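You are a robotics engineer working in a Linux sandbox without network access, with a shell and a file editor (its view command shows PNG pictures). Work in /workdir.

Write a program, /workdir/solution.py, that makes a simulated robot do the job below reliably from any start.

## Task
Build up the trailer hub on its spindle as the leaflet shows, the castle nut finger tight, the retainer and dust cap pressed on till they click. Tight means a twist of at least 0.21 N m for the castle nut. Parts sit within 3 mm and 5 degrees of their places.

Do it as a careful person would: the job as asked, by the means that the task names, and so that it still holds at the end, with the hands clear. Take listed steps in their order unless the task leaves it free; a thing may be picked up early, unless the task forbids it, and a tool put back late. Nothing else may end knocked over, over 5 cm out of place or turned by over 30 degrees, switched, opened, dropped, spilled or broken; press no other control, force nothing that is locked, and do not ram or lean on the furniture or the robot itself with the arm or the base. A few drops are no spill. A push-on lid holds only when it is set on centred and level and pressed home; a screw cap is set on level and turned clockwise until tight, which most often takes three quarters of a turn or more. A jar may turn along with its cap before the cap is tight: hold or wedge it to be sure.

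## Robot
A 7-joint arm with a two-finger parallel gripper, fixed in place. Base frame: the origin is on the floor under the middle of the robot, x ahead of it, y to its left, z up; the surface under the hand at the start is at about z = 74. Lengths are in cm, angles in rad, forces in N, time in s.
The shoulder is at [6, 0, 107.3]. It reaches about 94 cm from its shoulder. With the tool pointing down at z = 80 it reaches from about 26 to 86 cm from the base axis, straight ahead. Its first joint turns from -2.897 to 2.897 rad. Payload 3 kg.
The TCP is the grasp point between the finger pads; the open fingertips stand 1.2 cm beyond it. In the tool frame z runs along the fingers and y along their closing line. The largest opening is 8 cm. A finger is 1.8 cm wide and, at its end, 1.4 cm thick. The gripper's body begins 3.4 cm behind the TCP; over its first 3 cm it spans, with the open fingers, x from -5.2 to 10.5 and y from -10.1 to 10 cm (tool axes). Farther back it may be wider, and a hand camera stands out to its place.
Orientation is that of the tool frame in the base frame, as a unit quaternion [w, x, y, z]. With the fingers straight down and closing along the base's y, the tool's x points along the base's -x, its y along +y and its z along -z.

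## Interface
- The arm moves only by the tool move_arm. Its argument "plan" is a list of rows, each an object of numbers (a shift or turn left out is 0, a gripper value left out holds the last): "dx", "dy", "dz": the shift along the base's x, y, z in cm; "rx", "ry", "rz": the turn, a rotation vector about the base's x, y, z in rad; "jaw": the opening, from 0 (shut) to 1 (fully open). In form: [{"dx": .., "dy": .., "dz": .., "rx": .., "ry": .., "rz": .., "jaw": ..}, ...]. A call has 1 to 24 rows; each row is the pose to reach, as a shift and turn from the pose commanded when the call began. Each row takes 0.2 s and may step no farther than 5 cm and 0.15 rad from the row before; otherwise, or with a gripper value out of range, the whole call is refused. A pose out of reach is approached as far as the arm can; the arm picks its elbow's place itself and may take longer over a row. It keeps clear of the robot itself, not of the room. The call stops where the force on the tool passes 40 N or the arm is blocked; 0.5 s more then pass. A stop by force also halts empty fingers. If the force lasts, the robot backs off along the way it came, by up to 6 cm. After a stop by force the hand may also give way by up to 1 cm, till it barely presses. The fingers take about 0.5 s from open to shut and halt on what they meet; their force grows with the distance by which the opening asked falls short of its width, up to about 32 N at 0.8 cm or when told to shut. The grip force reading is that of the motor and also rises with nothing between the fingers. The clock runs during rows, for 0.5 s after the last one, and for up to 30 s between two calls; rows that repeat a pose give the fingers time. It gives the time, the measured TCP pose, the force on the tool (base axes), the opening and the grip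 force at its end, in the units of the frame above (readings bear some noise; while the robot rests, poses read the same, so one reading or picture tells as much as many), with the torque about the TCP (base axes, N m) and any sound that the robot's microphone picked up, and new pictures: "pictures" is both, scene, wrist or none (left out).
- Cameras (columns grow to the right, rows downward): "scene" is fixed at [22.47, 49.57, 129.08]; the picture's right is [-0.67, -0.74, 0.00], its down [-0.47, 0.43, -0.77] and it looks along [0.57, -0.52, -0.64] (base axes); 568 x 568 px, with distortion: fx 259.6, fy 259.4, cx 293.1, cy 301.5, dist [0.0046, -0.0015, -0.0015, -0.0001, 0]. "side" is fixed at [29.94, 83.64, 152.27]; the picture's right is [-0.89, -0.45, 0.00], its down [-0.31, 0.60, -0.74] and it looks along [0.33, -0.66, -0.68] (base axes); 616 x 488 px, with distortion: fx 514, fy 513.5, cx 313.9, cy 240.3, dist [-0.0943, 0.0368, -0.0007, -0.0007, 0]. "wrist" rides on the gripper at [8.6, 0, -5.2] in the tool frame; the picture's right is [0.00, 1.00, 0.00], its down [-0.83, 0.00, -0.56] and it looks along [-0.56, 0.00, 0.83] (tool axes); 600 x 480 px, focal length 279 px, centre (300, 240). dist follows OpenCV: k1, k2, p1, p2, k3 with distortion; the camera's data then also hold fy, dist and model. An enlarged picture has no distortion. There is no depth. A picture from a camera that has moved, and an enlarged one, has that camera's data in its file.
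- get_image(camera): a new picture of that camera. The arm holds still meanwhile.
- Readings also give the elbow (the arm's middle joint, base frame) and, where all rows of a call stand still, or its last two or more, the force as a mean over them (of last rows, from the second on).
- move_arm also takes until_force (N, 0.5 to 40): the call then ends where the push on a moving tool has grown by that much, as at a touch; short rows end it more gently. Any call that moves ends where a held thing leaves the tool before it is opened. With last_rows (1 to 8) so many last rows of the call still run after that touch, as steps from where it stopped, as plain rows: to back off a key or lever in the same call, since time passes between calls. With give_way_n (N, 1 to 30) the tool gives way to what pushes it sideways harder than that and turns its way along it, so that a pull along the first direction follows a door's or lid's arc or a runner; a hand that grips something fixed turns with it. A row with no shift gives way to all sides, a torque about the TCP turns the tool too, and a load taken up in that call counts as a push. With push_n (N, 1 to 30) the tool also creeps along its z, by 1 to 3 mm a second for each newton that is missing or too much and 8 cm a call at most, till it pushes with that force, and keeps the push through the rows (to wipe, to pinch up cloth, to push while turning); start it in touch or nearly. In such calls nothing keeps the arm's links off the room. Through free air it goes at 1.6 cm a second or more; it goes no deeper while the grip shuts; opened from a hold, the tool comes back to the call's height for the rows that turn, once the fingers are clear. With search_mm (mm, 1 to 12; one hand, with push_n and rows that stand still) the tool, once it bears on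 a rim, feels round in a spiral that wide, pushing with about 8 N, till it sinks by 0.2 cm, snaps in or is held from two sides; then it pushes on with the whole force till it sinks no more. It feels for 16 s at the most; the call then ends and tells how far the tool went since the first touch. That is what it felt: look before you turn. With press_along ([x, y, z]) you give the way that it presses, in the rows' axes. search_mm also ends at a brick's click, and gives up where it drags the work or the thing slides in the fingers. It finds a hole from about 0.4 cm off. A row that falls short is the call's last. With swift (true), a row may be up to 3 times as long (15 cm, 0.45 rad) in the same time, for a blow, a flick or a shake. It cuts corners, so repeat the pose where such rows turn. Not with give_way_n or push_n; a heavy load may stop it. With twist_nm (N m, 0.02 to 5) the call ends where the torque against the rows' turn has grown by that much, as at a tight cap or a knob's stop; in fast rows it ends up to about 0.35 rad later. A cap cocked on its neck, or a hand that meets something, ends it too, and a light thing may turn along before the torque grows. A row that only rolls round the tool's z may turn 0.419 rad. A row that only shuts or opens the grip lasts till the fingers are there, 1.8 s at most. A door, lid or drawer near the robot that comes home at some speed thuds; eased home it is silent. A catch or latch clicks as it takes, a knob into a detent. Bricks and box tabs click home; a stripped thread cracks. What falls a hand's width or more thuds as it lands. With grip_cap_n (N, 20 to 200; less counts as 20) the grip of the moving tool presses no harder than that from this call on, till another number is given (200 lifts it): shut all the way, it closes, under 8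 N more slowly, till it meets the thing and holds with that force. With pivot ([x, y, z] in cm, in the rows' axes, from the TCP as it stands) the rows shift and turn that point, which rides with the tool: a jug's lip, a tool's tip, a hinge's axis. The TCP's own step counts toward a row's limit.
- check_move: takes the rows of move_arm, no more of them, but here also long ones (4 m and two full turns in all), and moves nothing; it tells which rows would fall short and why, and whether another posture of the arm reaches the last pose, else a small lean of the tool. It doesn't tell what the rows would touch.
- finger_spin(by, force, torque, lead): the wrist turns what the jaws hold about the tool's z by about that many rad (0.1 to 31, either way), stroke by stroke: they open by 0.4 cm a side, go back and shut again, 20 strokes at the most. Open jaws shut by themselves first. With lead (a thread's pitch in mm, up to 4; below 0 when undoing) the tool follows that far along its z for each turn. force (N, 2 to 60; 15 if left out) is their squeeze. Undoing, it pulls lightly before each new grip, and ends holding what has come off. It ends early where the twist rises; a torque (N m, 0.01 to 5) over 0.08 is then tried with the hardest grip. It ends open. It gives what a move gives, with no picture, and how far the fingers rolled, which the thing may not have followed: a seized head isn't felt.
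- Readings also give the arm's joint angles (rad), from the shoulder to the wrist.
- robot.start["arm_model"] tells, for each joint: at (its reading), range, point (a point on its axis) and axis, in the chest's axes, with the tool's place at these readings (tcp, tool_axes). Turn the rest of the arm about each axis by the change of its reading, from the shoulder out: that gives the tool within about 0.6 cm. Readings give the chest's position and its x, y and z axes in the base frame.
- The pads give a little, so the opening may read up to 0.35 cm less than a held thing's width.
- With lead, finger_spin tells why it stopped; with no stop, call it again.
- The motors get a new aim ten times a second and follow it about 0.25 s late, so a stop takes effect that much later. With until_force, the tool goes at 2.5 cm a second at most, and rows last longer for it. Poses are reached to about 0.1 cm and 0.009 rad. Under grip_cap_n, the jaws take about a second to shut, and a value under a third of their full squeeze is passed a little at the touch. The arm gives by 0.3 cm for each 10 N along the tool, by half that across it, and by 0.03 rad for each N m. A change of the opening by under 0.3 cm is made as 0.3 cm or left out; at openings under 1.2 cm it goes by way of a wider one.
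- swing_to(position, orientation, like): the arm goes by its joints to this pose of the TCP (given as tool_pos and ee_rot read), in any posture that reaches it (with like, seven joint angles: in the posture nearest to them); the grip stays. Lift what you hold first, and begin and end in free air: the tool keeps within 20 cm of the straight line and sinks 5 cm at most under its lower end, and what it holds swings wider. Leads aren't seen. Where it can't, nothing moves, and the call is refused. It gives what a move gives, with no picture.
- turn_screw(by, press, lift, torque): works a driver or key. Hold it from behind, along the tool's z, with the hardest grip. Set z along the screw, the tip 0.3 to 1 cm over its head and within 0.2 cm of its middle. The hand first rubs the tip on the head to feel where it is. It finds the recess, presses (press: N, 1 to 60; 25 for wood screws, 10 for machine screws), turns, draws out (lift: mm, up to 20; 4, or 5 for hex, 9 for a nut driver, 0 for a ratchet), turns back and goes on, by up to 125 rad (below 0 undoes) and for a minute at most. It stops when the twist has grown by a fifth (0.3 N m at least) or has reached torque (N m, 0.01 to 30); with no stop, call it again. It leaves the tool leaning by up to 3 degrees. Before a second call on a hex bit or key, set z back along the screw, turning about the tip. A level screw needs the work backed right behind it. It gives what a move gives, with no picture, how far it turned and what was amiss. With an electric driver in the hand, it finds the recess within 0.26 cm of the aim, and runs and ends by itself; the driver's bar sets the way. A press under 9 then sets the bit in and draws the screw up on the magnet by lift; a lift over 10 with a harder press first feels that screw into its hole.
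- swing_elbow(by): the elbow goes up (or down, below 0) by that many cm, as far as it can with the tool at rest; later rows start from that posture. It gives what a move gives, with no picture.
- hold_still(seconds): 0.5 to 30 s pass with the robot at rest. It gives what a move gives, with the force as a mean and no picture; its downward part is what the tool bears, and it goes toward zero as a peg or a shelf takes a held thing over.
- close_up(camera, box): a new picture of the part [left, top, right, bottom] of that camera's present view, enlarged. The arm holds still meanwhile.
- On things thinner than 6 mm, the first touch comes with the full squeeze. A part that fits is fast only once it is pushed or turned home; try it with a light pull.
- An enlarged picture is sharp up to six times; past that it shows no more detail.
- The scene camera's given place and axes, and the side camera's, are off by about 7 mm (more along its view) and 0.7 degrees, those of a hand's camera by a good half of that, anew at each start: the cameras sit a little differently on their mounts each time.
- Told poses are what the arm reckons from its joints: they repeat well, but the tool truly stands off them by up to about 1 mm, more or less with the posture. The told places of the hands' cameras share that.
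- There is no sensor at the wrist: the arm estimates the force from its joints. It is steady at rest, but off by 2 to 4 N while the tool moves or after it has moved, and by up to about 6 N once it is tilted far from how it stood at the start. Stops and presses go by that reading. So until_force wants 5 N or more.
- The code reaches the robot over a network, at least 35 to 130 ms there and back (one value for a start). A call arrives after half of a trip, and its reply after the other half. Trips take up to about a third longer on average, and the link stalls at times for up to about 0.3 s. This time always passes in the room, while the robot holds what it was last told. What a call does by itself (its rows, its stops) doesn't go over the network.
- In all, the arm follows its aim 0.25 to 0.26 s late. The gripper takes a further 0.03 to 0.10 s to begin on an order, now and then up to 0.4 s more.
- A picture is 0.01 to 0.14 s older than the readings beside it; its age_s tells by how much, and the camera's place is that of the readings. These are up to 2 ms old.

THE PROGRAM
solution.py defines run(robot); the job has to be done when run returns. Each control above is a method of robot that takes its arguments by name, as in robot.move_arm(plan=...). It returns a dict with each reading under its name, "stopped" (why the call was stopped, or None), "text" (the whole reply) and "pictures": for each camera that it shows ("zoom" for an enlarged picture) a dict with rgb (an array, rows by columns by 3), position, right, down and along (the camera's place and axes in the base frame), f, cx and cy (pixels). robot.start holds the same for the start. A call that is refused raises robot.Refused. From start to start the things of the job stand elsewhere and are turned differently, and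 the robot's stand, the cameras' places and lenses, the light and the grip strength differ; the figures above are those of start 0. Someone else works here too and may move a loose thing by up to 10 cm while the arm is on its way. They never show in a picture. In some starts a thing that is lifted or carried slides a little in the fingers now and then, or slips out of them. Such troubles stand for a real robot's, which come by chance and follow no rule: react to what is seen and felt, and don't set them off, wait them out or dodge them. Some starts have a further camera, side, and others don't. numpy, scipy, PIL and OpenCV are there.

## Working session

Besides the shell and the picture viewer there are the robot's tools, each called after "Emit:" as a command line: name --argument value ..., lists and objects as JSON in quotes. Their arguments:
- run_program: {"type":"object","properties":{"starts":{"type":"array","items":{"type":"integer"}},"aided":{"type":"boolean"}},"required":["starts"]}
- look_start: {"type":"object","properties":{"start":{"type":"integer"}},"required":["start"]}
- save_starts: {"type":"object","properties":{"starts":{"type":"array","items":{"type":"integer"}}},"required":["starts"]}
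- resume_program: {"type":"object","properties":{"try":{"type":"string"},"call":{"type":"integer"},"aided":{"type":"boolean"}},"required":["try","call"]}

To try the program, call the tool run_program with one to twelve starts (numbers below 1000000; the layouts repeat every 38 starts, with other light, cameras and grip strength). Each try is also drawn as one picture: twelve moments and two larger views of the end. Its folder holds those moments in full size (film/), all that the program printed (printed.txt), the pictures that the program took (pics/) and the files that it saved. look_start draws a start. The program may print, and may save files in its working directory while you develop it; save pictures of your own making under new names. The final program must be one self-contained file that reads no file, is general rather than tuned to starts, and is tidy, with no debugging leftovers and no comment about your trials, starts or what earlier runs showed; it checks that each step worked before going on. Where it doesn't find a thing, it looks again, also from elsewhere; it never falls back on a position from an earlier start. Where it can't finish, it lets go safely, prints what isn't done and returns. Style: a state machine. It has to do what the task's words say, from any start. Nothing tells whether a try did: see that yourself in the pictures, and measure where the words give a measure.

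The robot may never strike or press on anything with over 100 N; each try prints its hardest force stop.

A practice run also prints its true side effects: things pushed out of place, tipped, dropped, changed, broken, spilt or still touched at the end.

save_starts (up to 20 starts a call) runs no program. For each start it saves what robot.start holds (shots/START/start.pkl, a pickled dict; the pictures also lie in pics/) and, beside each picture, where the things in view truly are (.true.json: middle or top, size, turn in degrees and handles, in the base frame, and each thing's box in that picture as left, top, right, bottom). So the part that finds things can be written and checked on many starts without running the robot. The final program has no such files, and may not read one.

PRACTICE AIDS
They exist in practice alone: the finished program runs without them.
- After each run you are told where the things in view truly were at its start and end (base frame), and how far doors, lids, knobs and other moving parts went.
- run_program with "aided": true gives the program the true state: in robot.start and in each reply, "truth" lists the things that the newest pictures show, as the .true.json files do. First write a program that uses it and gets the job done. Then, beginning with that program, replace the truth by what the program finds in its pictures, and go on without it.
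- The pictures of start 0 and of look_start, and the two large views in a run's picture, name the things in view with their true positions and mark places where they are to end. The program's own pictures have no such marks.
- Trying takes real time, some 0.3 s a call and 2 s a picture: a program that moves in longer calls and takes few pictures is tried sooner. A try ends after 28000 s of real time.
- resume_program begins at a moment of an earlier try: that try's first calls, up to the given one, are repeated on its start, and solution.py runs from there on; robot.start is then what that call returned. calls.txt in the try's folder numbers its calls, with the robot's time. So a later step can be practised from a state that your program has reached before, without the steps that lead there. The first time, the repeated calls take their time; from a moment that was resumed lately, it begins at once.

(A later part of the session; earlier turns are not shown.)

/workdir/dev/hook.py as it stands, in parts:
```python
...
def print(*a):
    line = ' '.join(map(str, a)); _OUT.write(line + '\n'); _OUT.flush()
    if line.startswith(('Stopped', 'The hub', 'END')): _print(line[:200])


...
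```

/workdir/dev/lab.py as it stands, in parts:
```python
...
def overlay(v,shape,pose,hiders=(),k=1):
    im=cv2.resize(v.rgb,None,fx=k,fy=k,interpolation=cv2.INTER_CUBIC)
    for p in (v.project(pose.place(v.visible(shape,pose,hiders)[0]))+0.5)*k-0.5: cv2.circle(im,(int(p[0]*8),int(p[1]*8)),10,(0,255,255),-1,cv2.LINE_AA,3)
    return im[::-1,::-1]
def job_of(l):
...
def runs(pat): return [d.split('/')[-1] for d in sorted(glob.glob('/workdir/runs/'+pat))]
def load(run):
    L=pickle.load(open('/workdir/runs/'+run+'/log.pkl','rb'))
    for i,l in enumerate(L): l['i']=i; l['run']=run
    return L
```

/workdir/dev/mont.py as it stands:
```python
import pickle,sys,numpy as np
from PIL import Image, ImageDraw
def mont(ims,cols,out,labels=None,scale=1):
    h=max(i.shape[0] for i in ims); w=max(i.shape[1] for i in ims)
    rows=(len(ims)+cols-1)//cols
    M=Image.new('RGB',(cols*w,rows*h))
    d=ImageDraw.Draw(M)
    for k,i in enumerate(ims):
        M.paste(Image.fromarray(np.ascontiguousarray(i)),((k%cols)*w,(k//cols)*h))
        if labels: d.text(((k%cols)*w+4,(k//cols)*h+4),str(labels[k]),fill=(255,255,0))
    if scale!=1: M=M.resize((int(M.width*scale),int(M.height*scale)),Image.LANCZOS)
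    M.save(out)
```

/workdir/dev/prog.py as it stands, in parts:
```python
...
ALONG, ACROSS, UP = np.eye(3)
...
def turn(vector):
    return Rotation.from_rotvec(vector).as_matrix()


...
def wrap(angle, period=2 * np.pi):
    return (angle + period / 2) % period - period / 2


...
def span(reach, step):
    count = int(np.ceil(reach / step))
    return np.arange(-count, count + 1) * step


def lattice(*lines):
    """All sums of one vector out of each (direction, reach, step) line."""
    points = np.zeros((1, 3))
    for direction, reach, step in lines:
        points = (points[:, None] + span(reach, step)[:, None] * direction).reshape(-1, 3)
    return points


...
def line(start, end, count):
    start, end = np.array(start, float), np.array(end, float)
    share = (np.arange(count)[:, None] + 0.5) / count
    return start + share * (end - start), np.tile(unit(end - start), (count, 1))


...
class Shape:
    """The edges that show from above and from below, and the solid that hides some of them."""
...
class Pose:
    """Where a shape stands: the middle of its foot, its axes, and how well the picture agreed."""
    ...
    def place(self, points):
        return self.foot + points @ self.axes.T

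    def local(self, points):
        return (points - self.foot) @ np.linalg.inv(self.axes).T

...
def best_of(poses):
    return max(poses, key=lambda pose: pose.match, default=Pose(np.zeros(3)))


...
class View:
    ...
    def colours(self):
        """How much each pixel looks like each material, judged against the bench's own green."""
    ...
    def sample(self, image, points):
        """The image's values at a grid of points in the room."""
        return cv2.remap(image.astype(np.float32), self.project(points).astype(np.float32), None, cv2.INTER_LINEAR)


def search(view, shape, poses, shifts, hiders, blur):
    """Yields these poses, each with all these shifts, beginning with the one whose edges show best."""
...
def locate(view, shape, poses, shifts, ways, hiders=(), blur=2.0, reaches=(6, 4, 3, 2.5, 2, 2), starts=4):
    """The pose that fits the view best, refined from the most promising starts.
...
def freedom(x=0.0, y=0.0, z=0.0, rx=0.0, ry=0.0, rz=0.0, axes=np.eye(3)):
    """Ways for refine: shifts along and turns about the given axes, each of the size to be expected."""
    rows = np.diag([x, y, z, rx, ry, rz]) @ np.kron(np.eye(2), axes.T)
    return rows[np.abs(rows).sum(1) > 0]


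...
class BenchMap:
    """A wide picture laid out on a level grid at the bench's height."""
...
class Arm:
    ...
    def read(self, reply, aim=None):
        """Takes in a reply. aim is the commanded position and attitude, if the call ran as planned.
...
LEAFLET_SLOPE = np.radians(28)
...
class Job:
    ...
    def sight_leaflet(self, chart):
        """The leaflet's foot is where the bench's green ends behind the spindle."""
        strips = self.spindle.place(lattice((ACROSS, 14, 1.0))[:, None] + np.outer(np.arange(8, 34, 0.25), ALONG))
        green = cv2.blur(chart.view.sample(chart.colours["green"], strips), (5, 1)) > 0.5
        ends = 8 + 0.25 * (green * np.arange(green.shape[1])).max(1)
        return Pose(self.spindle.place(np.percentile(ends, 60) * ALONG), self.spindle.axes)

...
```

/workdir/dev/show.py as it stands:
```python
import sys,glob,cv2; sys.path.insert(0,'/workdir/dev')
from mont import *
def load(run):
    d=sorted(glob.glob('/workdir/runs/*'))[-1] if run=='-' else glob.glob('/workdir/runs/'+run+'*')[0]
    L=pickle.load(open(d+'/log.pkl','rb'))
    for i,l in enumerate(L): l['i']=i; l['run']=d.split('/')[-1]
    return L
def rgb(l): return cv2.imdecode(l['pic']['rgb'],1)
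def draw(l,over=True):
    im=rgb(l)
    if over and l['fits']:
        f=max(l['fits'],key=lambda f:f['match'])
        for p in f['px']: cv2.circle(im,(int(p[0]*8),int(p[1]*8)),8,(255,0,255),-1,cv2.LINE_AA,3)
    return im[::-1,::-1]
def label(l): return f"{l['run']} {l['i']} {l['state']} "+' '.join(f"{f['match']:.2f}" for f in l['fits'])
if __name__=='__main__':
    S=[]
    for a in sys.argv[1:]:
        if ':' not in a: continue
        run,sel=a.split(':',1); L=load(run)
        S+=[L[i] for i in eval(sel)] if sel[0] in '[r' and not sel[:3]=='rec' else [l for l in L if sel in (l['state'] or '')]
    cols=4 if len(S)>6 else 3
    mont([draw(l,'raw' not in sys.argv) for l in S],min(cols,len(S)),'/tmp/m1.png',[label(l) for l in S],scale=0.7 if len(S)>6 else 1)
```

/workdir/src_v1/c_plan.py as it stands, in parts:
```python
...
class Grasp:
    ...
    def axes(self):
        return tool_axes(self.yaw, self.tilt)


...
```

```bash
cd /workdir && cat > /tmp/homes.py <<'E'
import sys; sys.path.insert(0,'/workdir/dev')
from lab import *
import pickle,re
H={}
for run in runs('08[6-9]_start*')+runs('09[2-5]_start*'):
    try: L=load(run)
    except Exception as e: continue
    ws=[l for l in L if (l['state'] or '').startswith('survey') and abs(l['pic']['f']-279)<15 and 'spindle' in l]
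    if not ws: continue
    s=int(re.search(r'start(\d+)',run).group(1))
    H[run]=ws[0]
pickle.dump(H,open('/tmp/homes.pkl','wb'))
print(len(H), sorted({int(re.search(r'start(\d+)',r).group(1))%38 for r in H}))
seen={}
for r,l in H.items(): seen.setdefault(int(re.search(r'start(\d+)',r).group(1))%38,l)
S=[seen[k] for k in sorted(seen)]
mont([rgb(l)[::-1,::-1] for l in S],5,'/tmp/m1.png',[l['run'] for l in S],scale=0.6)
E
python /tmp/homes.py
```

```text
79 [0, 1, 2, 3, 4, 5, 6, 7, 8, 9, 10, 11, 12, 13, 14, 15, 16, 17, 18, 19]
```

View /tmp/m1.png

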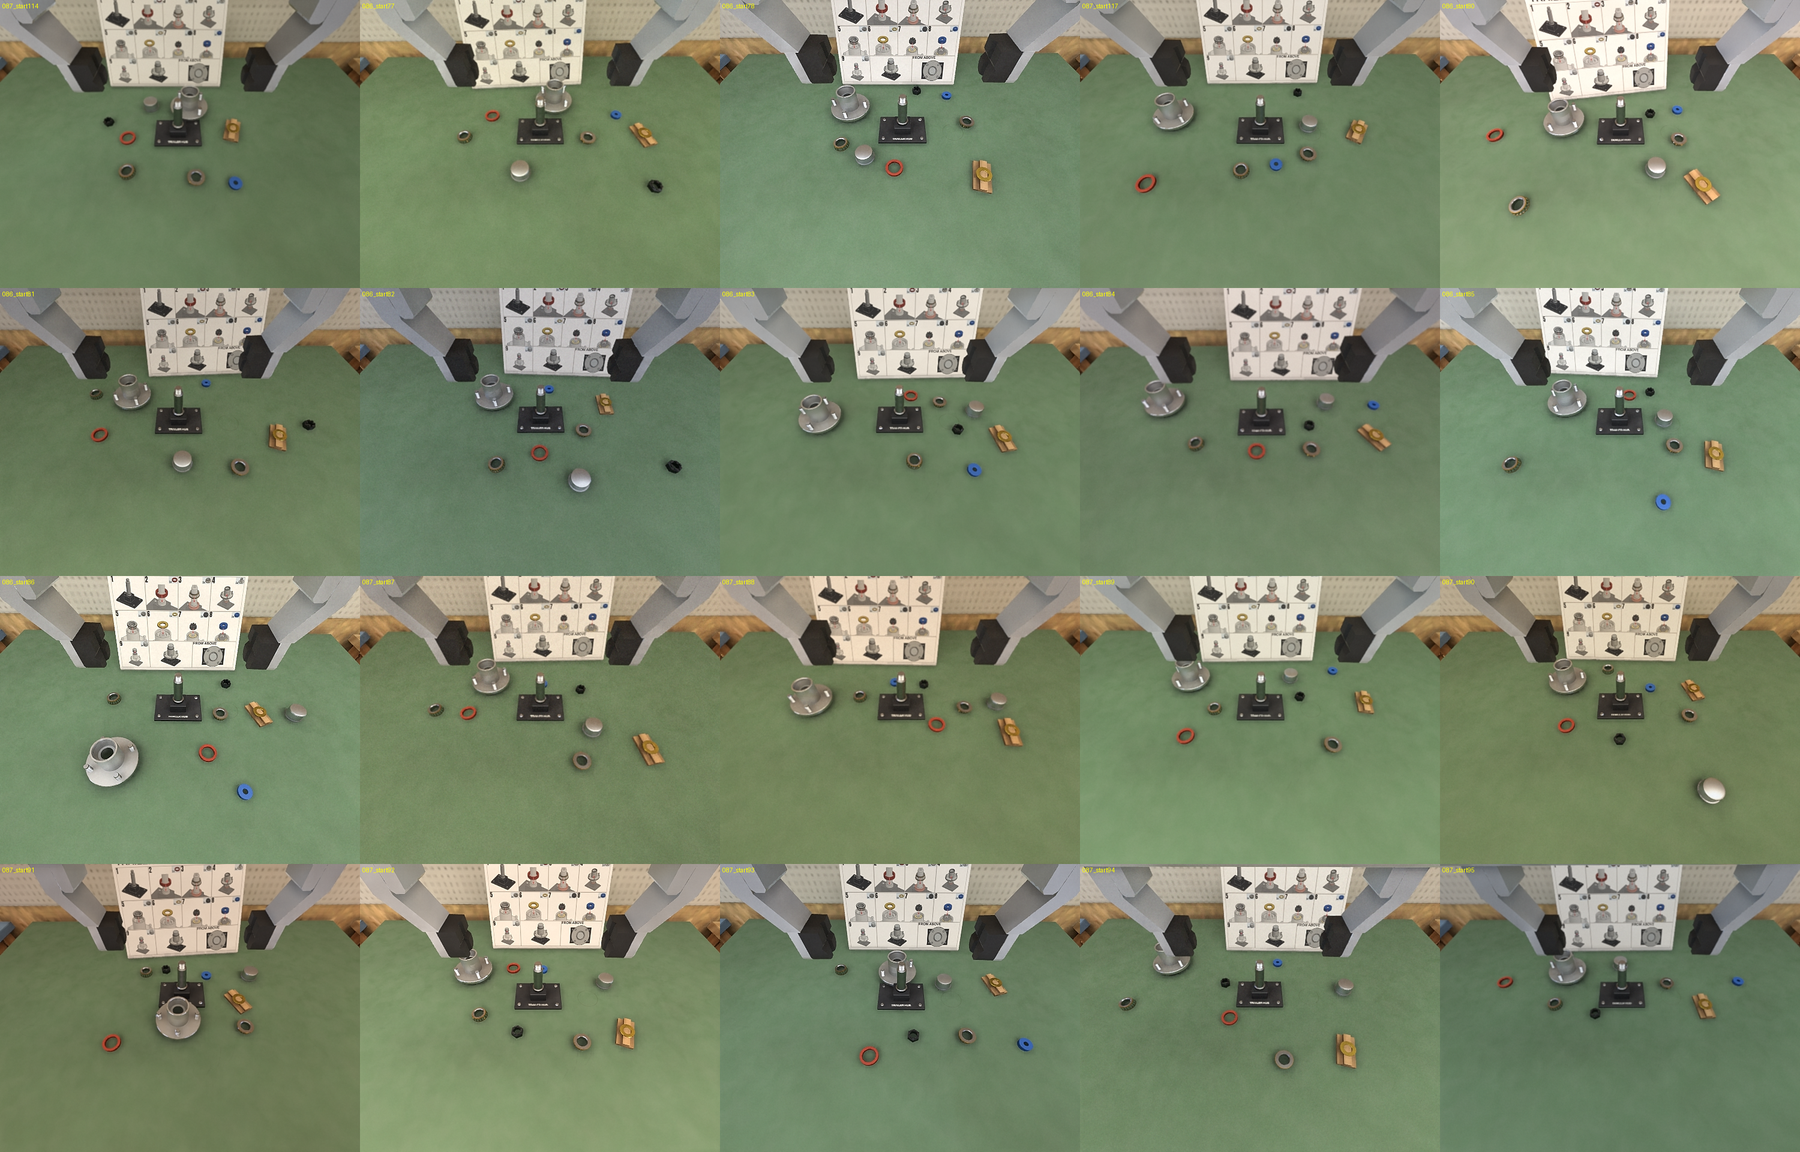

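```bash
cd /workdir && python - <<'E'
import json,glob,cv2,numpy as np,sys
sys.path.insert(0,'/workdir/dev')
from mont import *
S=[];T=[]
for f in sorted(glob.glob('/workdir/runs/096_start20/pics/*wrist.json')):
    j=json.load(open(f))
    if len(S)<9:
        S.append(cv2.imread(f[:-5]+'.png')[::-1,::-1,::-1]);T.append(f.split('/')[-1]+str(np.round(j['position'],0)))
print(j)
mont(S,3,'/tmp/m1.png',T)
E
```

```text
{'position': [35.43, 25.0, 115.15], 'right': [0.0012, 1.0, -0.0019], 'down': [0.8287, 0.0, 0.5598], 'along': [0.5598, -0.0023, -0.8286], 'f': 279.0, 'cx': 300.0, 'cy': 240.0, 'age_s': 0.025}
```

View /tmp/m1.png

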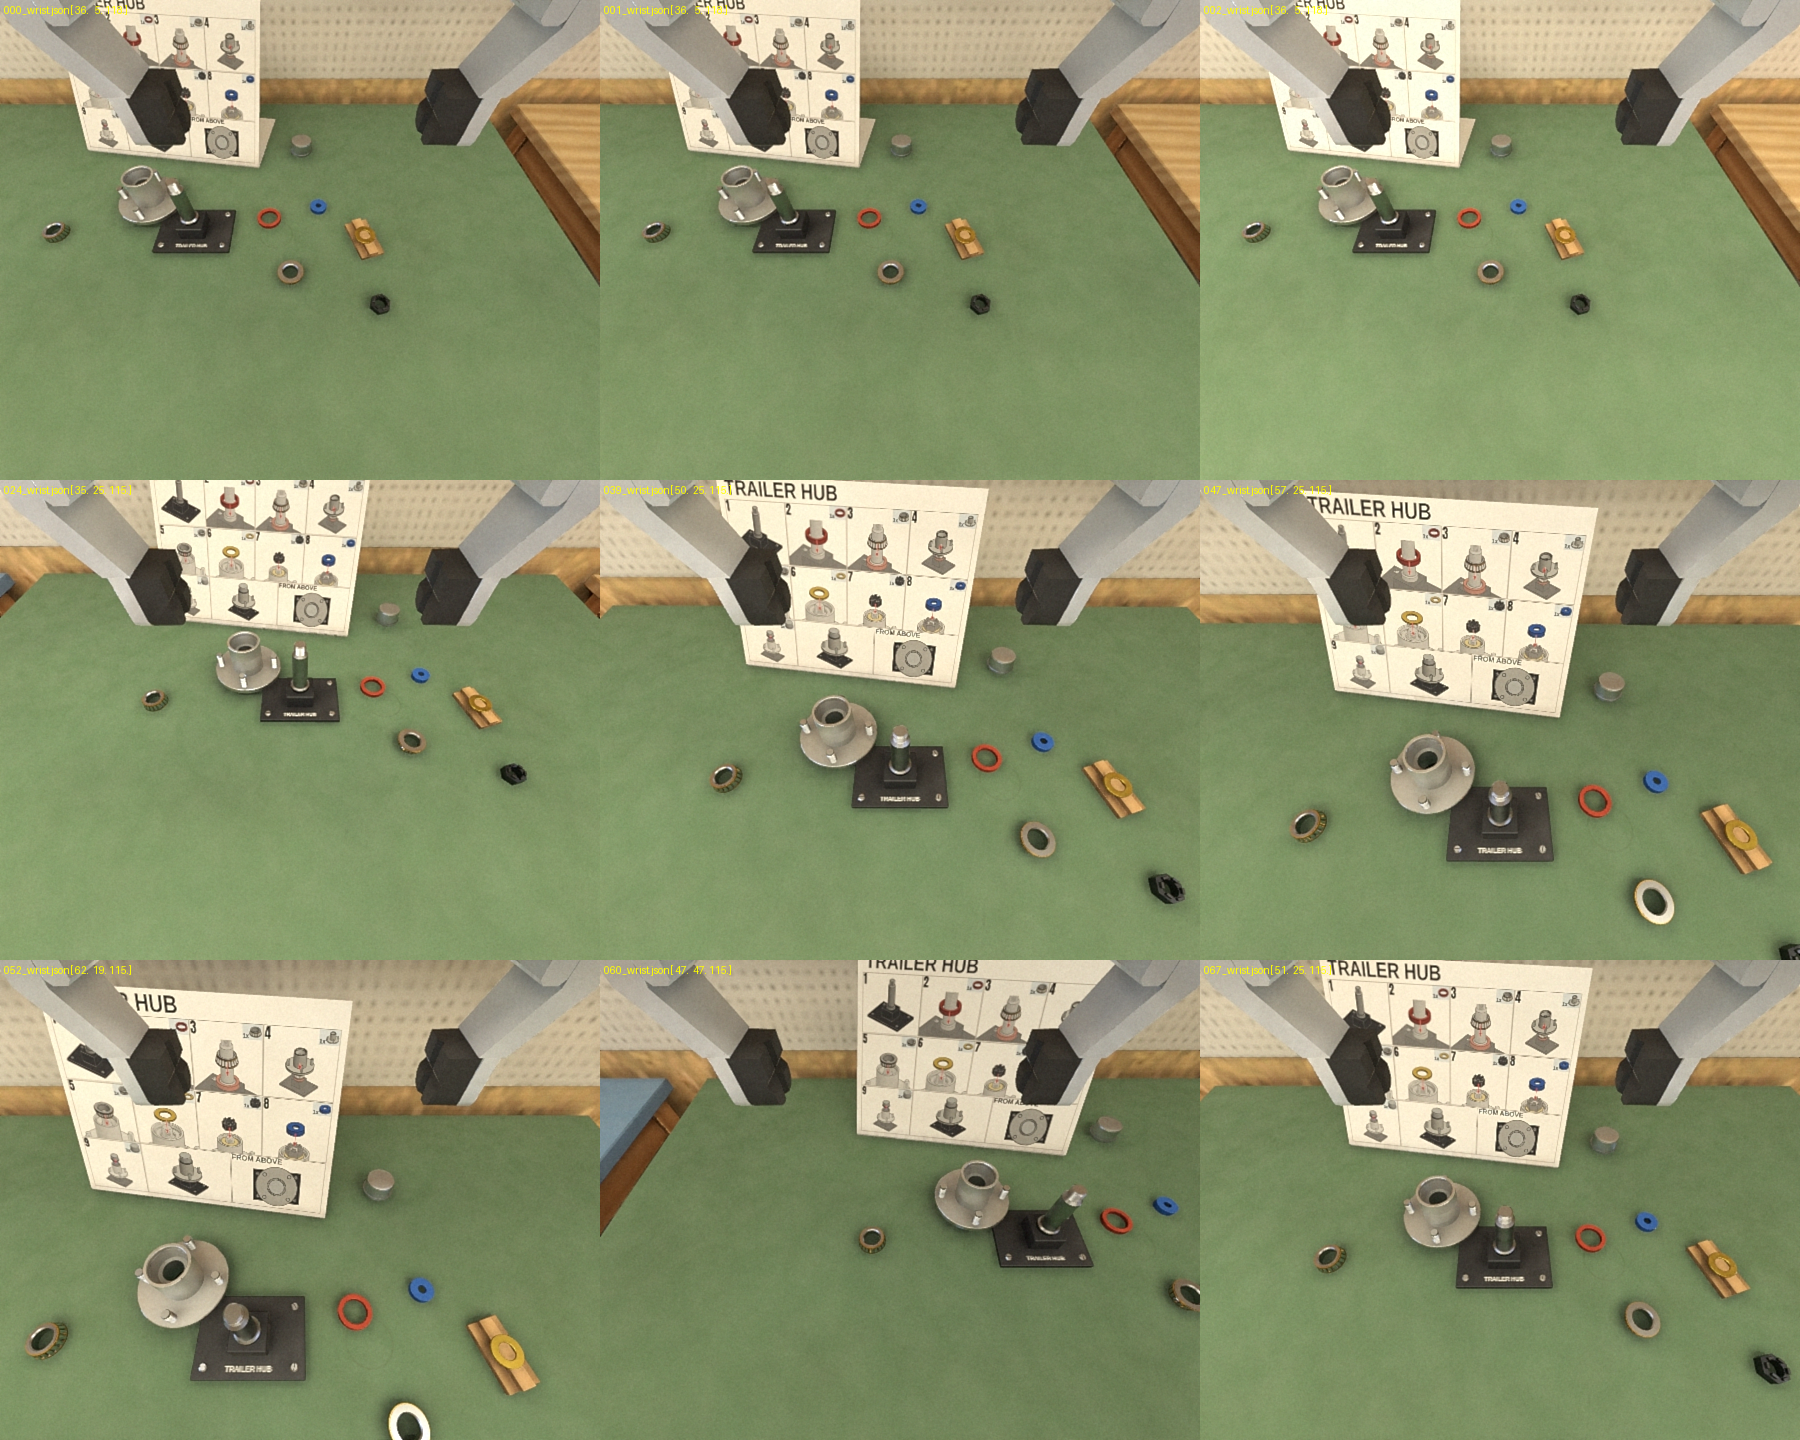

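```bash
cd /workdir && python - <<'E'
import json,glob,cv2,numpy as np,sys
np.set_printoptions(precision=2,suppress=True)
def cam(n):
    j=json.load(open(f'/workdir/runs/096_start20/pics/{n}.json')); return j
def ray(j,u,v,flip=True):
    if flip: u,v=600-u,480-v
    d=np.array(j['along'])+np.array(j['right'])*(u-j['cx'])/j['f']+np.array(j['down'])*(v-j['cy'])/j['f']
    return np.array(j['position']),d/np.linalg.norm(d)
def onz(j,u,v,z=74,flip=True):
    o,d=ray(j,u,v,flip); return o+d*(z-o[2])/d[2]
def tri(obs):
    A=np.zeros((3,3));b=np.zeros(3)
    for o,d in obs:
        M=np.eye(3)-np.outer(d,d);A+=M;b+=M@o
    p=np.linalg.solve(A,b); return p,[round(float(np.linalg.norm(np.cross(p-o,d))),2) for o,d in obs]
c47,c39,c52,c60,c0=[cam(f'{n:03d}_wrist') for n in (47,39,52,60,0)]
for c,a,b in ((c47,(135,210),(360,236)),(c39,(146,184),(355,207)),(c52,(92,228),(325,258)),(c60,(257,175),(466,195))):
    p,q=onz(c,*a),onz(c,*b); print(p,q,np.linalg.norm(p-q))
print('top right',tri([ray(c47,398,28),ray(c39,389,9),ray(c52,352,41)]))
print('cap',onz(c47,409,207,76),'wall',onz(c47,450,139),onz(c39,450,124),onz(c0,350,103),onz(c60,200,120))
print('back foot',onz(c0,275,118))
print(open('/workdir/runs/096_start20/pics/000_scene.json').read())
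s=cam('000_scene'); 
try: sd=cam('000_side'); print(sd)
except Exception as e: print(e)
E
```

```text
[92.51 56.6  74.  ] [86.49 13.98 74.  ] 43.04031337539674
[92.59 56.67 74.  ] [86.45 14.14 74.  ] 42.96618178663188
[92.54 56.72 74.  ] [86.13 14.22 74.  ] 42.984595755547204
[92.28 56.05 74.  ] [86.51 13.55 74.  ] 42.883075851271265
top right (array([100.33,  12.23, 100.93]), [0.02, 0.06, 0.04])
cap [91.68  4.63 76.  ] wall [114.87 -10.91  74.  ] [113.97 -12.71  74.  ] [113.64  -9.4   74.  ] [112.32  72.2   74.  ]
back foot [106.21  11.74  74.  ]
{"position": [22.27, 64.42, 145.1], "right": [-0.9028, -0.4301, 0.0], "down": [-0.2648, 0.5559, -0.788], "along": [0.3389, -0.7114, -0.6157], "f": 313.2, "cx": 293.1, "cy": 301.5, "fy": 313.0, "dist": [0.0046, -0.0015, -0.0015, -0.0001, 0], "model": "radial", "age_s": 0.077}
{'position': [62.19, 93.52, 141.31], 'right': [-0.9951, -0.099, 0.0], 'down': [-0.062, 0.6233, -0.7795], 'along': [0.0771, -0.7757, -0.6264], 'f': 478.2, 'cx': 313.9, 'cy': 240.3, 'fy': 477.7, 'dist': [-0.0943, 0.0368, -0.0007, -0.0007, 0], 'model': 'radial', 'age_s': 0.104}
```

View /workdir/runs/096_start20/pics/000_side.png

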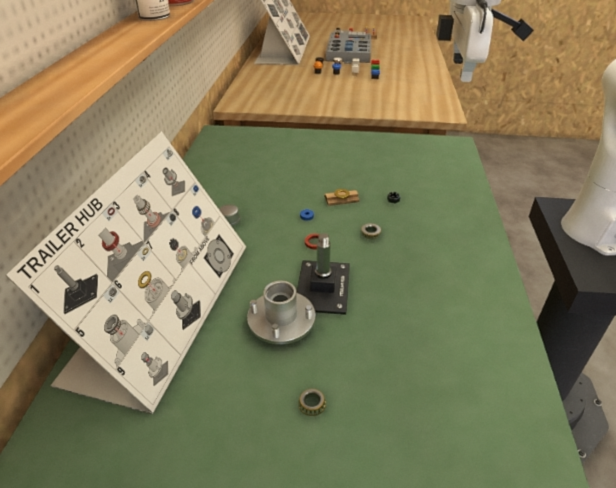

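```bash
cd /workdir && cat > /tmp/shelf.py <<'E'
import json,cv2,numpy as np
np.set_printoptions(precision=2,suppress=True)
def cam(n): return json.load(open(f'/workdir/runs/096_start20/pics/{n}.json'))
def ray(j,u,v):
    K=np.array([[j['f'],0,j['cx']],[0,j['fy'],j['cy']],[0,0,1]])
    x,y=cv2.undistortPoints(np.array([[[u,v]]],float),K,np.array(j['dist'])).ravel()
    d=np.array(j['along'])+np.array(j['right'])*x+np.array(j['down'])*y
    return np.array(j['position']),d/np.linalg.norm(d)
a,b=cam('000_scene'),cam('000_side')
def meet(r1,r2):
    (o1,d1),(o2,d2)=r1,r2
    t=np.linalg.solve(np.c_[d1[[0,2]],-d2[[0,2]]],(o2-o1)[[0,2]]); return (o1+t[0]*d1)
for p,q in (((0,246),(0,183)),((150,187),(100,103)),((0,232),(0,150))):
    print(meet(ray(a,*p),ray(b,*q)))
E
python /tmp/shelf.py
python - <<'E'
import cv2
a=cv2.imread('/workdir/runs/096_start20/pics/000_scene.png')[100:330,0:300];b=cv2.imread('/workdir/runs/096_start20/pics/000_side.png')[0:230,0:300]
import numpy as np
cv2.imwrite('/tmp/m2.png',cv2.resize(np.hstack([a,b]),None,fx=2.5,fy=2.5,interpolation=cv2.INTER_CUBIC))
E
cat > /tmp/leaf.py <<'E'
import sys; sys.path.insert(0,'/workdir/dev')
from lab import *
import pickle,re
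H=pickle.load(open('/tmp/homes.pkl','rb'))
W,HT,SL=43.0,30.4,np.radians(28)
top=HT*np.array([np.sin(SL),0,np.cos(SL)])
c=[np.array([0,-W/2,0]),np.array([0,W/2,0])]
edges=[line(c[0],c[1],60),line(c[0],c[0]+top,40),line(c[1],c[1]+top,40)]
LEAF=Shape(edges,[(W/2,0),(W/2,top[2])],lambda p:np.zeros(p.shape[:-1],bool))
out=[];seen={}
for r,l in H.items():
    j,v=job_of(l); t=time.time()
    poses=[Pose(j.spindle.place(21*ALONG),j.spindle.axes@turn(a*UP)) for a in span(0.25,0.025)]
    sh=lattice((j.spindle.axes[:,0],8,0.5),(j.spindle.axes[:,1],14,0.5))
    p=locate(v,LEAF,poses,sh,freedom(1,1,0,0,0,0.03),blur=2.5)
    s=int(re.search(r'start(\d+)',r).group(1))%38
    ch=BenchMap(v)
    strips=j.spindle.place(np.r_[lattice((ACROSS,6,1.0))+45*ACROSS,lattice((ACROSS,6,1.0))-45*ACROSS][:,None]+np.outer(np.arange(20,70,0.25),ALONG))
    g=cv2.blur(v.sample(ch.colours['green'],strips),(5,1))>0.5
    wall=np.median(20+0.25*(g*np.arange(g.shape[1])).max(1))
    out.append((s,r,j.spindle.foot[:2],round(j.spindle.yaw,2),j.spindle.local(p.foot)[:2],round(wrap(p.yaw-j.spindle.yaw),3),round(p.match,2),'old',round(j.spindle.local(j.sight_leaflet(ch).foot)[0],1),'wall',wall,round(time.time()-t,2)))
    if s not in seen: seen[s]=overlay(v,LEAF,p)
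for o in sorted(out,key=lambda o:o[0]): print(*o)
mont([seen[k] for k in sorted(seen)],5,'/tmp/m1.png',[str(k) for k in sorted(seen)],scale=0.6)
E
python /tmp/leaf.py
```

```text
[100.54  38.4  114.64]
[ 97.37   0.75 115.96]
[102.41  36.43 116.47]
0 087_start114 [68.05 24.99] 0.0 [23.24  5.41] 0.003 0.76 old 22.5 wall 29.25 0.53
0 089_start152 [68.03 24.96] 0.0 [23.18  4.5 ] 0.001 0.77 old 22.5 wall 28.125 0.57
0 093_start38 [67.99 25.  ] -0.0 [22.91  5.6 ] -0.0 0.76 old 22.3 wall 33.125 0.66
0 095_start190 [68.01 25.13] 0.0 [23.16  4.57] -0.004 0.78 old 22.5 wall 31.5 0.62
1 086_start77 [62.95 20.04] -0.0 [24.79  4.59] 0.094 0.77 old 21.5 wall 33.25 1.13
1 088_start115 [63.01 20.04] -0.0 [22.55  5.4 ] 0.065 0.72 old 22.0 wall 32.75 0.66
1 089_start153 [63.03 20.  ] 0.0 [22.66  5.27] 0.067 0.7 old 21.7 wall 33.0 0.79
1 093_start39 [62.95 19.94] -0.0 [24.37  3.87] 0.152 0.59 old 21.8 wall 29.0 0.92
1 095_start191 [62.99 20.17] 0.0 [22.53  5.38] 0.068 0.72 old 21.8 wall 32.875 0.78
2 086_start78 [68.03 30.01] 0.0 [22.17  1.12] -0.011 0.8 old 21.5 wall 28.25 0.97
2 088_start116 [68.06 30.06] -0.0 [22.39  1.27] -0.014 0.78 old 21.8 wall 27.125 0.64
2 089_start154 [68.   30.04] 0.01 [22.33  1.92] -0.006 0.77 old 21.5 wall 30.625 0.64
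2 093_start40 [67.99 29.96] -0.0 [22.39  1.19] -0.01 0.8 old 21.7 wall 28.875 0.67
2 095_start192 [67.9  29.99] 0.0 [22.04  2.02] -0.006 0.74 old 21.2 wall 31.25 0.89
3 087_start117 [58.67 44.56] 0.79 [23.47 -1.11] 0.011 0.8 old 22.8 wall 29.125 0.47
3 087_start79 [58.69 44.6 ] 0.79 [23.4  -1.09] 0.008 0.77 old 22.7 wall 37.625 0.47
3 089_start155 [58.66 44.57] 0.79 [23.42 -0.96] 0.006 0.79 old 22.7 wall 32.375 0.59
3 093_start41 [58.78 44.52] 0.78 [23.32 -1.12] 0.009 0.76 old 22.5 wall 29.625 0.72
3 095_start193 [58.68 44.53] 0.78 [23.44 -0.94] 0.004 0.78 old 22.8 wall 24.625 0.57
4 086_start80 [68.04 25.  ] 0.0 [16.9   4.05] 0.155 0.74 old 17.3 wall 28.625 1.05
4 088_start118 [67.97 24.9 ] -0.0 [16.97  4.01] 0.156 0.77 old 17.4 wall 32.125 0.67
4 089_start156 [67.98 25.  ] 0.0 [16.86  4.12] 0.155 0.73 old 17.2 wall 26.5 0.88
4 093_start42 [67.99 24.98] 0.0 [16.73  4.23] 0.15 0.75 old 17.2 wall 33.375 0.91
4 095_start194 [67.99 24.97] -0.0 [16.82  4.1 ] 0.152 0.65 old 17.2 wall 29.25 0.79
5 086_start81 [63.06 19.98] 0.0 [23.08 -9.92] 0.057 0.7 old 22.2 wall 31.875 0.98
5 088_start119 [63.02 20.07] -0.0 [23.21 -9.9 ] 0.057 0.81 old 22.2 wall 29.875 0.67
5 089_start157 [62.98 19.95] -0.0 [23.12 -9.94] 0.058 0.71 old 22.2 wall 31.5 0.93
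5 093_start43 [62.94 19.92] 0.0 [ 23.57 -10.04] 0.104 0.62 old 22.2 wall 30.5 0.96
5 095_start195 [62.96 20.1 ] -0.0 [23.15 -9.88] 0.054 0.7 old 22.2 wall 31.0 0.8
6 086_start82 [62.95 -0.02] -0.0 [21.86 -7.52] -0.058 0.73 old 21.8 wall 30.5 0.95
6 088_start120 [63.01 -0.04] 0.0 [21.59 -7.51] -0.06 0.74 old 21.5 wall 29.75 0.92
6 092_start158 [62.98 -0.12] -0.0 [21.81 -7.52] -0.056 0.7 old 21.8 wall 29.375 0.93
6 093_start44 [63.12 -0.05] -0.0 [21.88 -7.51] -0.059 0.74 old 21.8 wall 33.0 0.92
6 094_start44 [63.12 -0.05] -0.0 [25.88 -8.51] -0.129 0.56 old 25.2 wall 33.125 0.86
6 095_start196 [63.   -0.01] -0.0 [21.73 -7.55] -0.058 0.74 old 21.7 wall 34.875 0.76
7 086_start83 [67.97 30.04] 0.0 [20.17 -5.74] 0.02 0.76 old 19.4 wall 30.75 0.61
7 088_start121 [68.   30.01] 0.0 [20.17 -5.69] 0.019 0.77 old 19.2 wall 30.0 0.67
7 092_start159 [68.02 30.  ] 0.0 [20.26 -5.71] 0.019 0.75 old 19.5 wall 29.0 0.68
7 093_start45 [67.97 30.03] 0.0 [20.18 -5.67] 0.018 0.77 old 19.5 wall 30.875 0.71
7 095_start197 [68.04 29.94] 0.0 [20.22 -5.66] 0.016 0.76 old 19.5 wall 30.375 0.56
8 086_start84 [63.05  9.98] -0.0 [ 19.94 -10.08] -0.003 0.71 old 19.3 wall 26.25 0.74
8 088_start122 [63.03  9.98] 0.0 [ 19.94 -10.04] -0.013 0.68 old 19.3 wall 31.625 0.86
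8 092_start160 [63.01 10.01] -0.0 [ 19.9 -10. ] -0.008 0.73 old 19.3 wall 30.0 0.92
8 093_start46 [62.99  9.97] 0.0 [ 20.14 -10.03] -0.007 0.74 old 19.5 wall 30.375 0.96
8 095_start198 [62.99 10.02] 0.0 [ 20.03 -10.01] -0.009 0.75 old 19.5 wall 27.25 0.48
9 086_start85 [62.94 30.02] 0.0 [22.6   7.22] -0.062 0.78 old 21.7 wall 25.875 0.55
9 088_start123 [63.08 29.97] -0.0 [22.66  7.2 ] -0.065 0.71 old 21.7 wall 29.25 0.93
9 092_start161 [63.   29.92] 0.0 [22.5   7.24] -0.06 0.76 old 21.5 wall 31.5 0.69
9 093_start47 [63.15 29.96] -0.0 [22.83  7.21] -0.067 0.79 old 22.0 wall 28.875 0.7
9 095_start199 [62.99 30.02] 0.0 [22.71  7.21] -0.062 0.79 old 21.8 wall 31.0 0.43
10 086_start86 [72.94 30.05] -0.0 [17.99 -0.23] 0.008 0.84 old 17.5 wall 28.875 0.48
10 088_start124 [72.95 30.02] 0.0 [17.73  0.79] 0.011 0.76 old 17.2 wall 29.5 0.65
10 092_start162 [73.01 29.88] -0.0 [17.86 -0.18] 0.008 0.76 old 17.2 wall 30.25 0.66
10 093_start48 [72.97 30.01] 0.0 [17.74 -0.33] 0.012 0.79 old 17.0 wall 27.75 0.72
11 087_start87 [63.05 29.99] 0.0 [23.26 -3.82] 0.03 0.75 old 22.5 wall 30.125 0.47
11 088_start125 [62.93 30.02] 0.0 [23.24 -3.81] 0.036 0.76 old 22.5 wall 29.375 0.65
11 092_start163 [63.06 29.95] 0.0 [23.34 -3.78] 0.035 0.75 old 22.7 wall 30.875 0.86
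11 093_start49 [62.99 30.1 ] 0.0 [23.15 -3.78] 0.029 0.81 old 22.2 wall 31.375 0.7
12 087_start88 [67.97 30.01] 0.0 [20.37  8.35] -0.034 0.7 old 19.5 wall 29.125 0.61
12 088_start126 [68.02 29.95] -0.0 [20.49  8.28] -0.031 0.7 old 19.7 wall 29.75 1.03
12 092_start164 [67.97 29.96] 0.0 [20.41  8.29] -0.028 0.79 old 19.7 wall 29.375 0.67
13 087_start89 [63.02 -0.08] -0.0 [22.75  0.66] 0.024 0.75 old 22.3 wall 30.125 0.61
13 088_start127 [63.02  0.  ] 0.0 [22.67  0.64] 0.027 0.75 old 22.0 wall 28.125 1.04
13 092_start165 [62.92  0.04] 0.0 [22.54  0.54] 0.029 0.86 old 22.0 wall 33.125 0.65
14 087_start90 [63.05 20.05] 0.0 [23.17  0.29] -0.032 0.78 old 22.7 wall 34.25 0.44
14 089_start128 [63.01 19.96] 0.0 [23.17  0.34] -0.035 0.77 old 22.7 wall 33.0 0.73
14 092_start166 [63.02 20.01] -0.0 [23.06 -0.53] -0.04 0.76 old 22.5 wall 29.875 0.68
15 087_start91 [63.02 19.99] 0.0 [19.4  -0.26] 0.092 0.78 old 18.9 wall 39.0 0.89
15 089_start129 [62.94 20.  ] -0.0 [19.62 -1.23] 0.086 0.73 old 19.0 wall 33.875 0.88
15 092_start167 [62.89 20.02] -0.0 [19.41 -1.26] 0.084 0.78 old 19.0 wall 32.375 0.66
16 087_start92 [68.01 19.94] -0.0 [24.08 -3.83] 0.0 0.76 old 23.5 wall 30.75 0.7
16 089_start130 [67.94 19.99] 0.0 [24.09 -3.82] -0.001 0.8 old 23.5 wall 33.0 0.66
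17 087_start93 [62.94 35.14] 0.0 [23.02 -0.33] 0.004 0.76 old 22.3 wall 27.75 0.71
17 092_start169 [63.05 34.98] 0.0 [22.91 -0.36] 0.005 0.76 old 22.3 wall 26.625 0.65
18 087_start94 [63.04 -9.87] 0.0 [21.5  -8.71] -0.022 0.69 old 21.0 wall 33.0 0.99
18 089_start132 [ 62.96 -10.07] -0.0 [21.38 -8.76] -0.02 0.79 old 21.0 wall 29.375 0.65
18 095_start170 [63.04 -9.99] 0.0 [21.41 -8.73] -0.017 0.74 old 21.0 wall 33.625 0.79
19 087_start95 [62.99  0.1 ] 0.0 [21.97  1.83] 0.014 0.73 old 21.2 wall 34.25 0.99
19 095_start171 [62.99  0.04] -0.0 [21.87  0.96] 0.012 0.77 old 21.2 wall 27.25 0.62
```

View /tmp/m2.png

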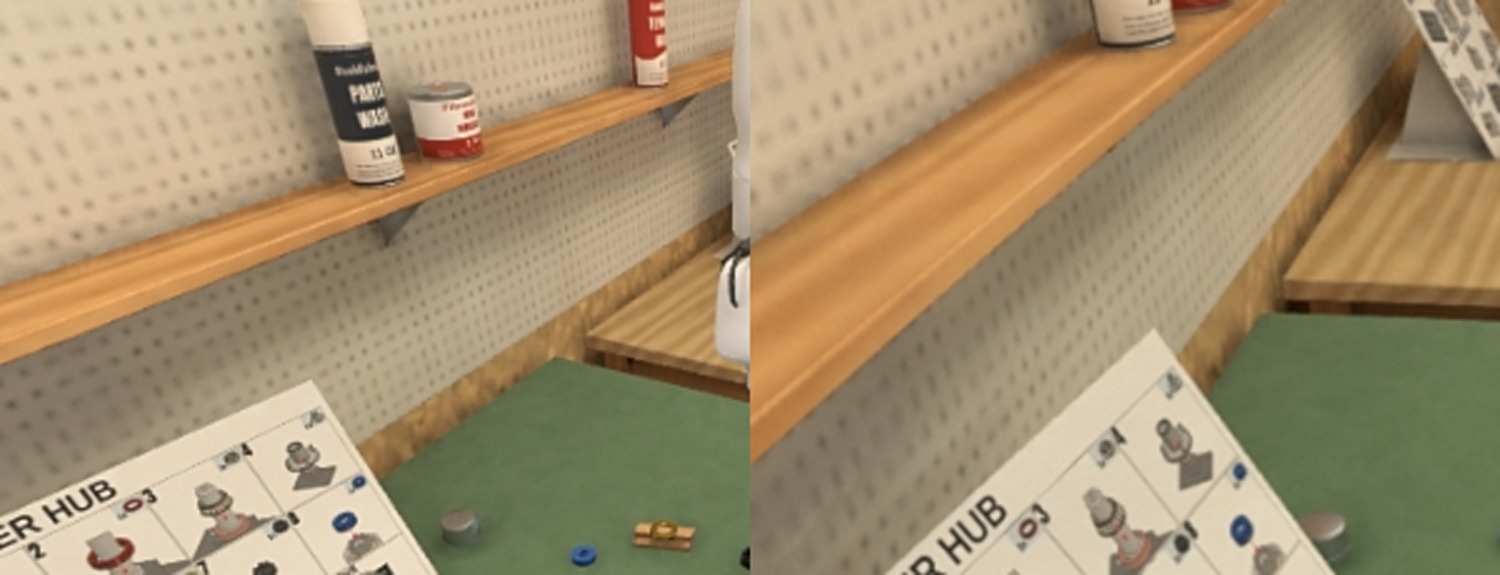

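```bash
cd /workdir && cat > /tmp/leaf2.py <<'E'
import sys; sys.path.insert(0,'/workdir/dev')
from lab import *
import pickle,re
H=pickle.load(open('/tmp/homes.pkl','rb'))
LEAFLET_WIDTH=43.0
def leaflet_outline(margin):
    up, side = turn(LEAFLET_SLOPE * ACROSS) @ UP, (LEAFLET_WIDTH / 2 + margin) * ACROSS
    foot = line(-side - margin * up, side - margin * up, 24)[0]
    return np.vstack([foot, line(side, side + 9 * up, 10)[0], line(-side, 9 * up - side, 10)[0]])
def find_leaflet(chart, spindle):
    feet, fits = spindle.place(22 * ALONG + lattice((ALONG, 12, 0.4), (ACROSS, 20, 0.4))), []
    green=cv2.GaussianBlur(chart.colours["green"],(0,0),2.0)
    for yaw in spindle.yaw + span(0.3, 0.025):
        inside, outside = (chart.view.sample(green, feet[:, None] + leaflet_outline(margin) @ turn(yaw * UP).T).mean(1) for margin in (-0.8, 0.8))
        fits.append(Pose(feet[(outside - inside).argmax()], turn(yaw * UP), (outside - inside).max()))
    return best_of(fits)
out=[];seen={}
for r,l in H.items():
    j,v=job_of(l); ch=BenchMap(v); t=time.time()
    p=find_leaflet(ch,j.spindle)
    s=int(re.search(r'start(\d+)',r).group(1))%38
    out.append((s,j.spindle.local(p.foot)[:2],round(wrap(p.yaw-j.spindle.yaw),3),round(p.match,2),round(time.time()-t,2)))
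for s in range(20): print(s,*[f"{o[1]} {o[2]} m{o[3]} |" for o in out if o[0]==s])
print(max(o[4] for o in out))
E
python /tmp/leaf2.py
python - <<'E'
import json,glob,numpy as np
for s in range(28):
    T={}
    for f in glob.glob(f'/workdir/shots/{s}/pics/*.true.json'):
        for t in json.load(open(f))['things']: T[(t['name'],tuple(t['centre']))]=t
    print(s,' '.join(f"{k[0].split()[-1][:4]}:{np.hypot(k[1][0]-6,k[1][1]):.0f}" for k in T))
E
```

```text
0 [22.8  4.8] 0.0 m0.6800000071525574 | [22.8  4.8] 0.0 m0.7400000095367432 | [22.4  5.2] 0.0 m0.6200000047683716 | [22.8  4.8] 0.0 m0.6800000071525574 |
1 [22.   4.8] 0.075 m0.6100000143051147 | [22.   5.2] 0.05 m0.6000000238418579 | [22.   4.8] 0.075 m0.6100000143051147 | [22.   4.8] 0.075 m0.5799999833106995 | [22.   5.2] 0.075 m0.5600000023841858 |
2 [22.   1.6] -0.025 m0.75 | [22.   1.6] 0.0 m0.8199999928474426 | [22.   1.2] 0.0 m0.7200000286102295 | [22.   1.6] 0.0 m0.8100000023841858 | [21.6  1.6] 0.0 m0.6200000047683716 |
3 [23.2 -0.8] 0.025 m0.8899999856948853 | [22.8 -0.8] 0.0 m0.6899999976158142 | [22.8 -0.8] 0.025 m0.8799999952316284 | [22.8 -0.8] 0.025 m0.8899999856948853 | [22.8 -0.8] 0.025 m0.8999999761581421 |
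4 [16.4  3.6] 0.175 m0.6600000262260437 | [16.8  3.6] 0.15 m0.6600000262260437 | [16.8  3.6] 0.15 m0.6800000071525574 | [16.4  3.6] 0.15 m0.6700000166893005 | [16.4  4. ] 0.15 m0.6100000143051147 |
5 [22.4 -9.6] 0.025 m0.6200000047683716 | [22.8 -9.6] 0.05 m0.6600000262260437 | [22.8 -9.6] 0.05 m0.6399999856948853 | [22.8 -9.6] 0.05 m0.6299999952316284 | [22.8 -9.6] 0.05 m0.6100000143051147 |
6 [21.2 -7.2] -0.075 m0.6800000071525574 | [21.2 -7.2] -0.05 m0.7300000190734863 | [21.2 -7.2] -0.075 m0.6499999761581421 | [21.2 -7.2] -0.075 m0.699999988079071 | [ 23.6 -14.8] -0.225 m0.5 | [21.2 -7.2] -0.05 m0.7300000190734863 |
7 [19.6 -5.2] 0.0 m0.6800000071525574 | [19.6 -5.6] 0.025 m0.6899999976158142 | [19.6 -5.6] 0.025 m0.6800000071525574 | [19.6 -5.2] 0.025 m0.699999988079071 | [19.6 -5.6] 0.025 m0.699999988079071 |
8 [19.2 -9.6] -0.025 m0.699999988079071 | [19.2 -9.6] -0.05 m0.6600000262260437 | [19.2 -9.6] -0.025 m0.75 | [19.6 -9.6] -0.025 m0.699999988079071 | [19.6 -9.6] -0.025 m0.699999988079071 |
9 [22.   6.8] -0.05 m0.6800000071525574 | [22.   6.8] -0.05 m0.6499999761581421 | [22.   6.8] -0.05 m0.6499999761581421 | [22.4  6.8] -0.05 m0.6600000262260437 | [22.4  6.8] -0.05 m0.699999988079071 |
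10 [17.6  0.4] 0.0 m0.8700000047683716 | [17.2  0.4] 0.025 m0.7200000286102295 | [17.2 -0. ] 0.0 m0.6700000166893005 | [17.2  0. ] 0.025 m0.8600000143051147 |
11 [22.8 -3.2] 0.025 m0.6800000071525574 | [22.8 -3.2] 0.025 m0.6499999761581421 | [22.8 -3.6] 0.025 m0.6399999856948853 | [22.8 -3.6] 0.025 m0.6299999952316284 |
12 [19.6  8. ] -0.025 m0.699999988079071 | [20.  8.] -0.025 m0.6499999761581421 | [20.  8.] -0.025 m0.6899999976158142 |
13 [22.4  0.8] 0.025 m0.7300000190734863 | [22.4  0.8] 0.025 m0.800000011920929 | [22.4  1.2] 0.025 m0.8399999737739563 |
14 [22.8 -0. ] -0.05 m0.8399999737739563 | [22.8  0. ] -0.05 m0.8399999737739563 | [22.8  0. ] -0.05 m0.8299999833106995 |
15 [19.2 -0.8] 0.1 m0.7400000095367432 | [19.2 -0.8] 0.1 m0.7200000286102295 | [19.2 -0.8] 0.1 m0.800000011920929 |
16 [23.6 -3.6] 0.0 m0.6899999976158142 | [23.6 -3.2] 0.0 m0.7900000214576721 |
17 [22.8 -0.8] 0.0 m0.8199999928474426 | [22.4 -0.8] 0.0 m0.8199999928474426 |
18 [20.8 -8.4] -0.05 m0.6399999856948853 | [20.8 -8.4] -0.025 m0.7300000190734863 | [20.8 -8.4] -0.025 m0.75 |
19 [21.2  1.6] 0.025 m0.6299999952316284 | [21.6  1.6] 0.0 m0.8199999928474426 |
1.29
0 seal:72 bear:62 hub:75 bear:51 wash:63 nut:81 reta:47 cap:81
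1 seal:73 bear:69 hub:71 bear:54 wash:56 nut:40 reta:64 cap:50
2 seal:59 bear:74 hub:85 bear:65 wash:48 nut:84 reta:79 cap:66
3 seal:56 bear:55 hub:77 bear:63 wash:77 nut:88 reta:58 cap:73
4 seal:87 bear:63 hub:78 bear:59 wash:45 nut:71 reta:71 cap:51
5 seal:67 bear:84 hub:76 bear:41 wash:51 nut:58 reta:75 cap:47 rest:51
6 seal:45 bear:43 hub:68 bear:54 wash:66 nut:53 reta:70 cap:39
7 seal:77 bear:54 hub:82 bear:71 wash:55 nut:59 reta:47 cap:65
8 seal:48 bear:57 hub:77 bear:47 wash:56 nut:55 reta:69 cap:65 rest:56
9 seal:73 bear:72 hub:79 bear:50 wash:45 nut:72 reta:39 cap:59
10 seal:57 bear:86 hub:67 bear:67 wash:65 nut:79 reta:45 cap:64
11 seal:75 bear:83 hub:82 bear:44 wash:43 nut:66 reta:73 cap:51 rest:43
12 seal:59 bear:79 hub:86 bear:62 wash:53 nut:75 reta:79 cap:63 rest:53
13 seal:51 bear:58 hub:73 bear:48 wash:67 nut:62 reta:78 cap:70
14 seal:61 bear:78 hub:77 bear:53 wash:63 nut:49 reta:65 cap:32
15 seal:56 bear:74 hub:52 bear:45 wash:54 nut:73 reta:66 cap:65 rest:54
16 seal:80 bear:66 hub:83 bear:47 wash:49 nut:56 reta:76 cap:67 rest:49
17 seal:57 bear:88 hub:76 bear:47 wash:62 nut:54 reta:42 cap:66 rest:62
18 seal:48 bear:61 hub:74 bear:40 wash:50 nut:61 reta:73 cap:69 rest:50
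19 seal:73 bear:57 hub:69 bear:63 wash:58 nut:50 reta:73 cap:70
20 seal:66 bear:80 hub:77 bear:53 wash:60 nut:48 reta:68 cap:86
21 seal:48 bear:57 hub:79 bear:60 wash:56 nut:53 reta:47 cap:76 rest:56
22 seal:55 bear:55 hub:73 bear:58 wash:63 nut:41 reta:48 cap:75
23 seal:51 bear:72 hub:77 bear:62 wash:43 nut:47 reta:74 cap:70
24 seal:54 bear:81 hub:76 bear:73 wash:62 nut:58 reta:81 cap:61
25 seal:59 bear:71 hub:87 bear:66 wash:71 nut:58 reta:79 cap:81
26 seal:78 bear:76 hub:59 bear:61 wash:38 nut:47 reta:52 cap:75
27 seal:74 bear:41 hub:58 bear:46 wash:50 nut:70 reta:75 cap:60 rest:50
```

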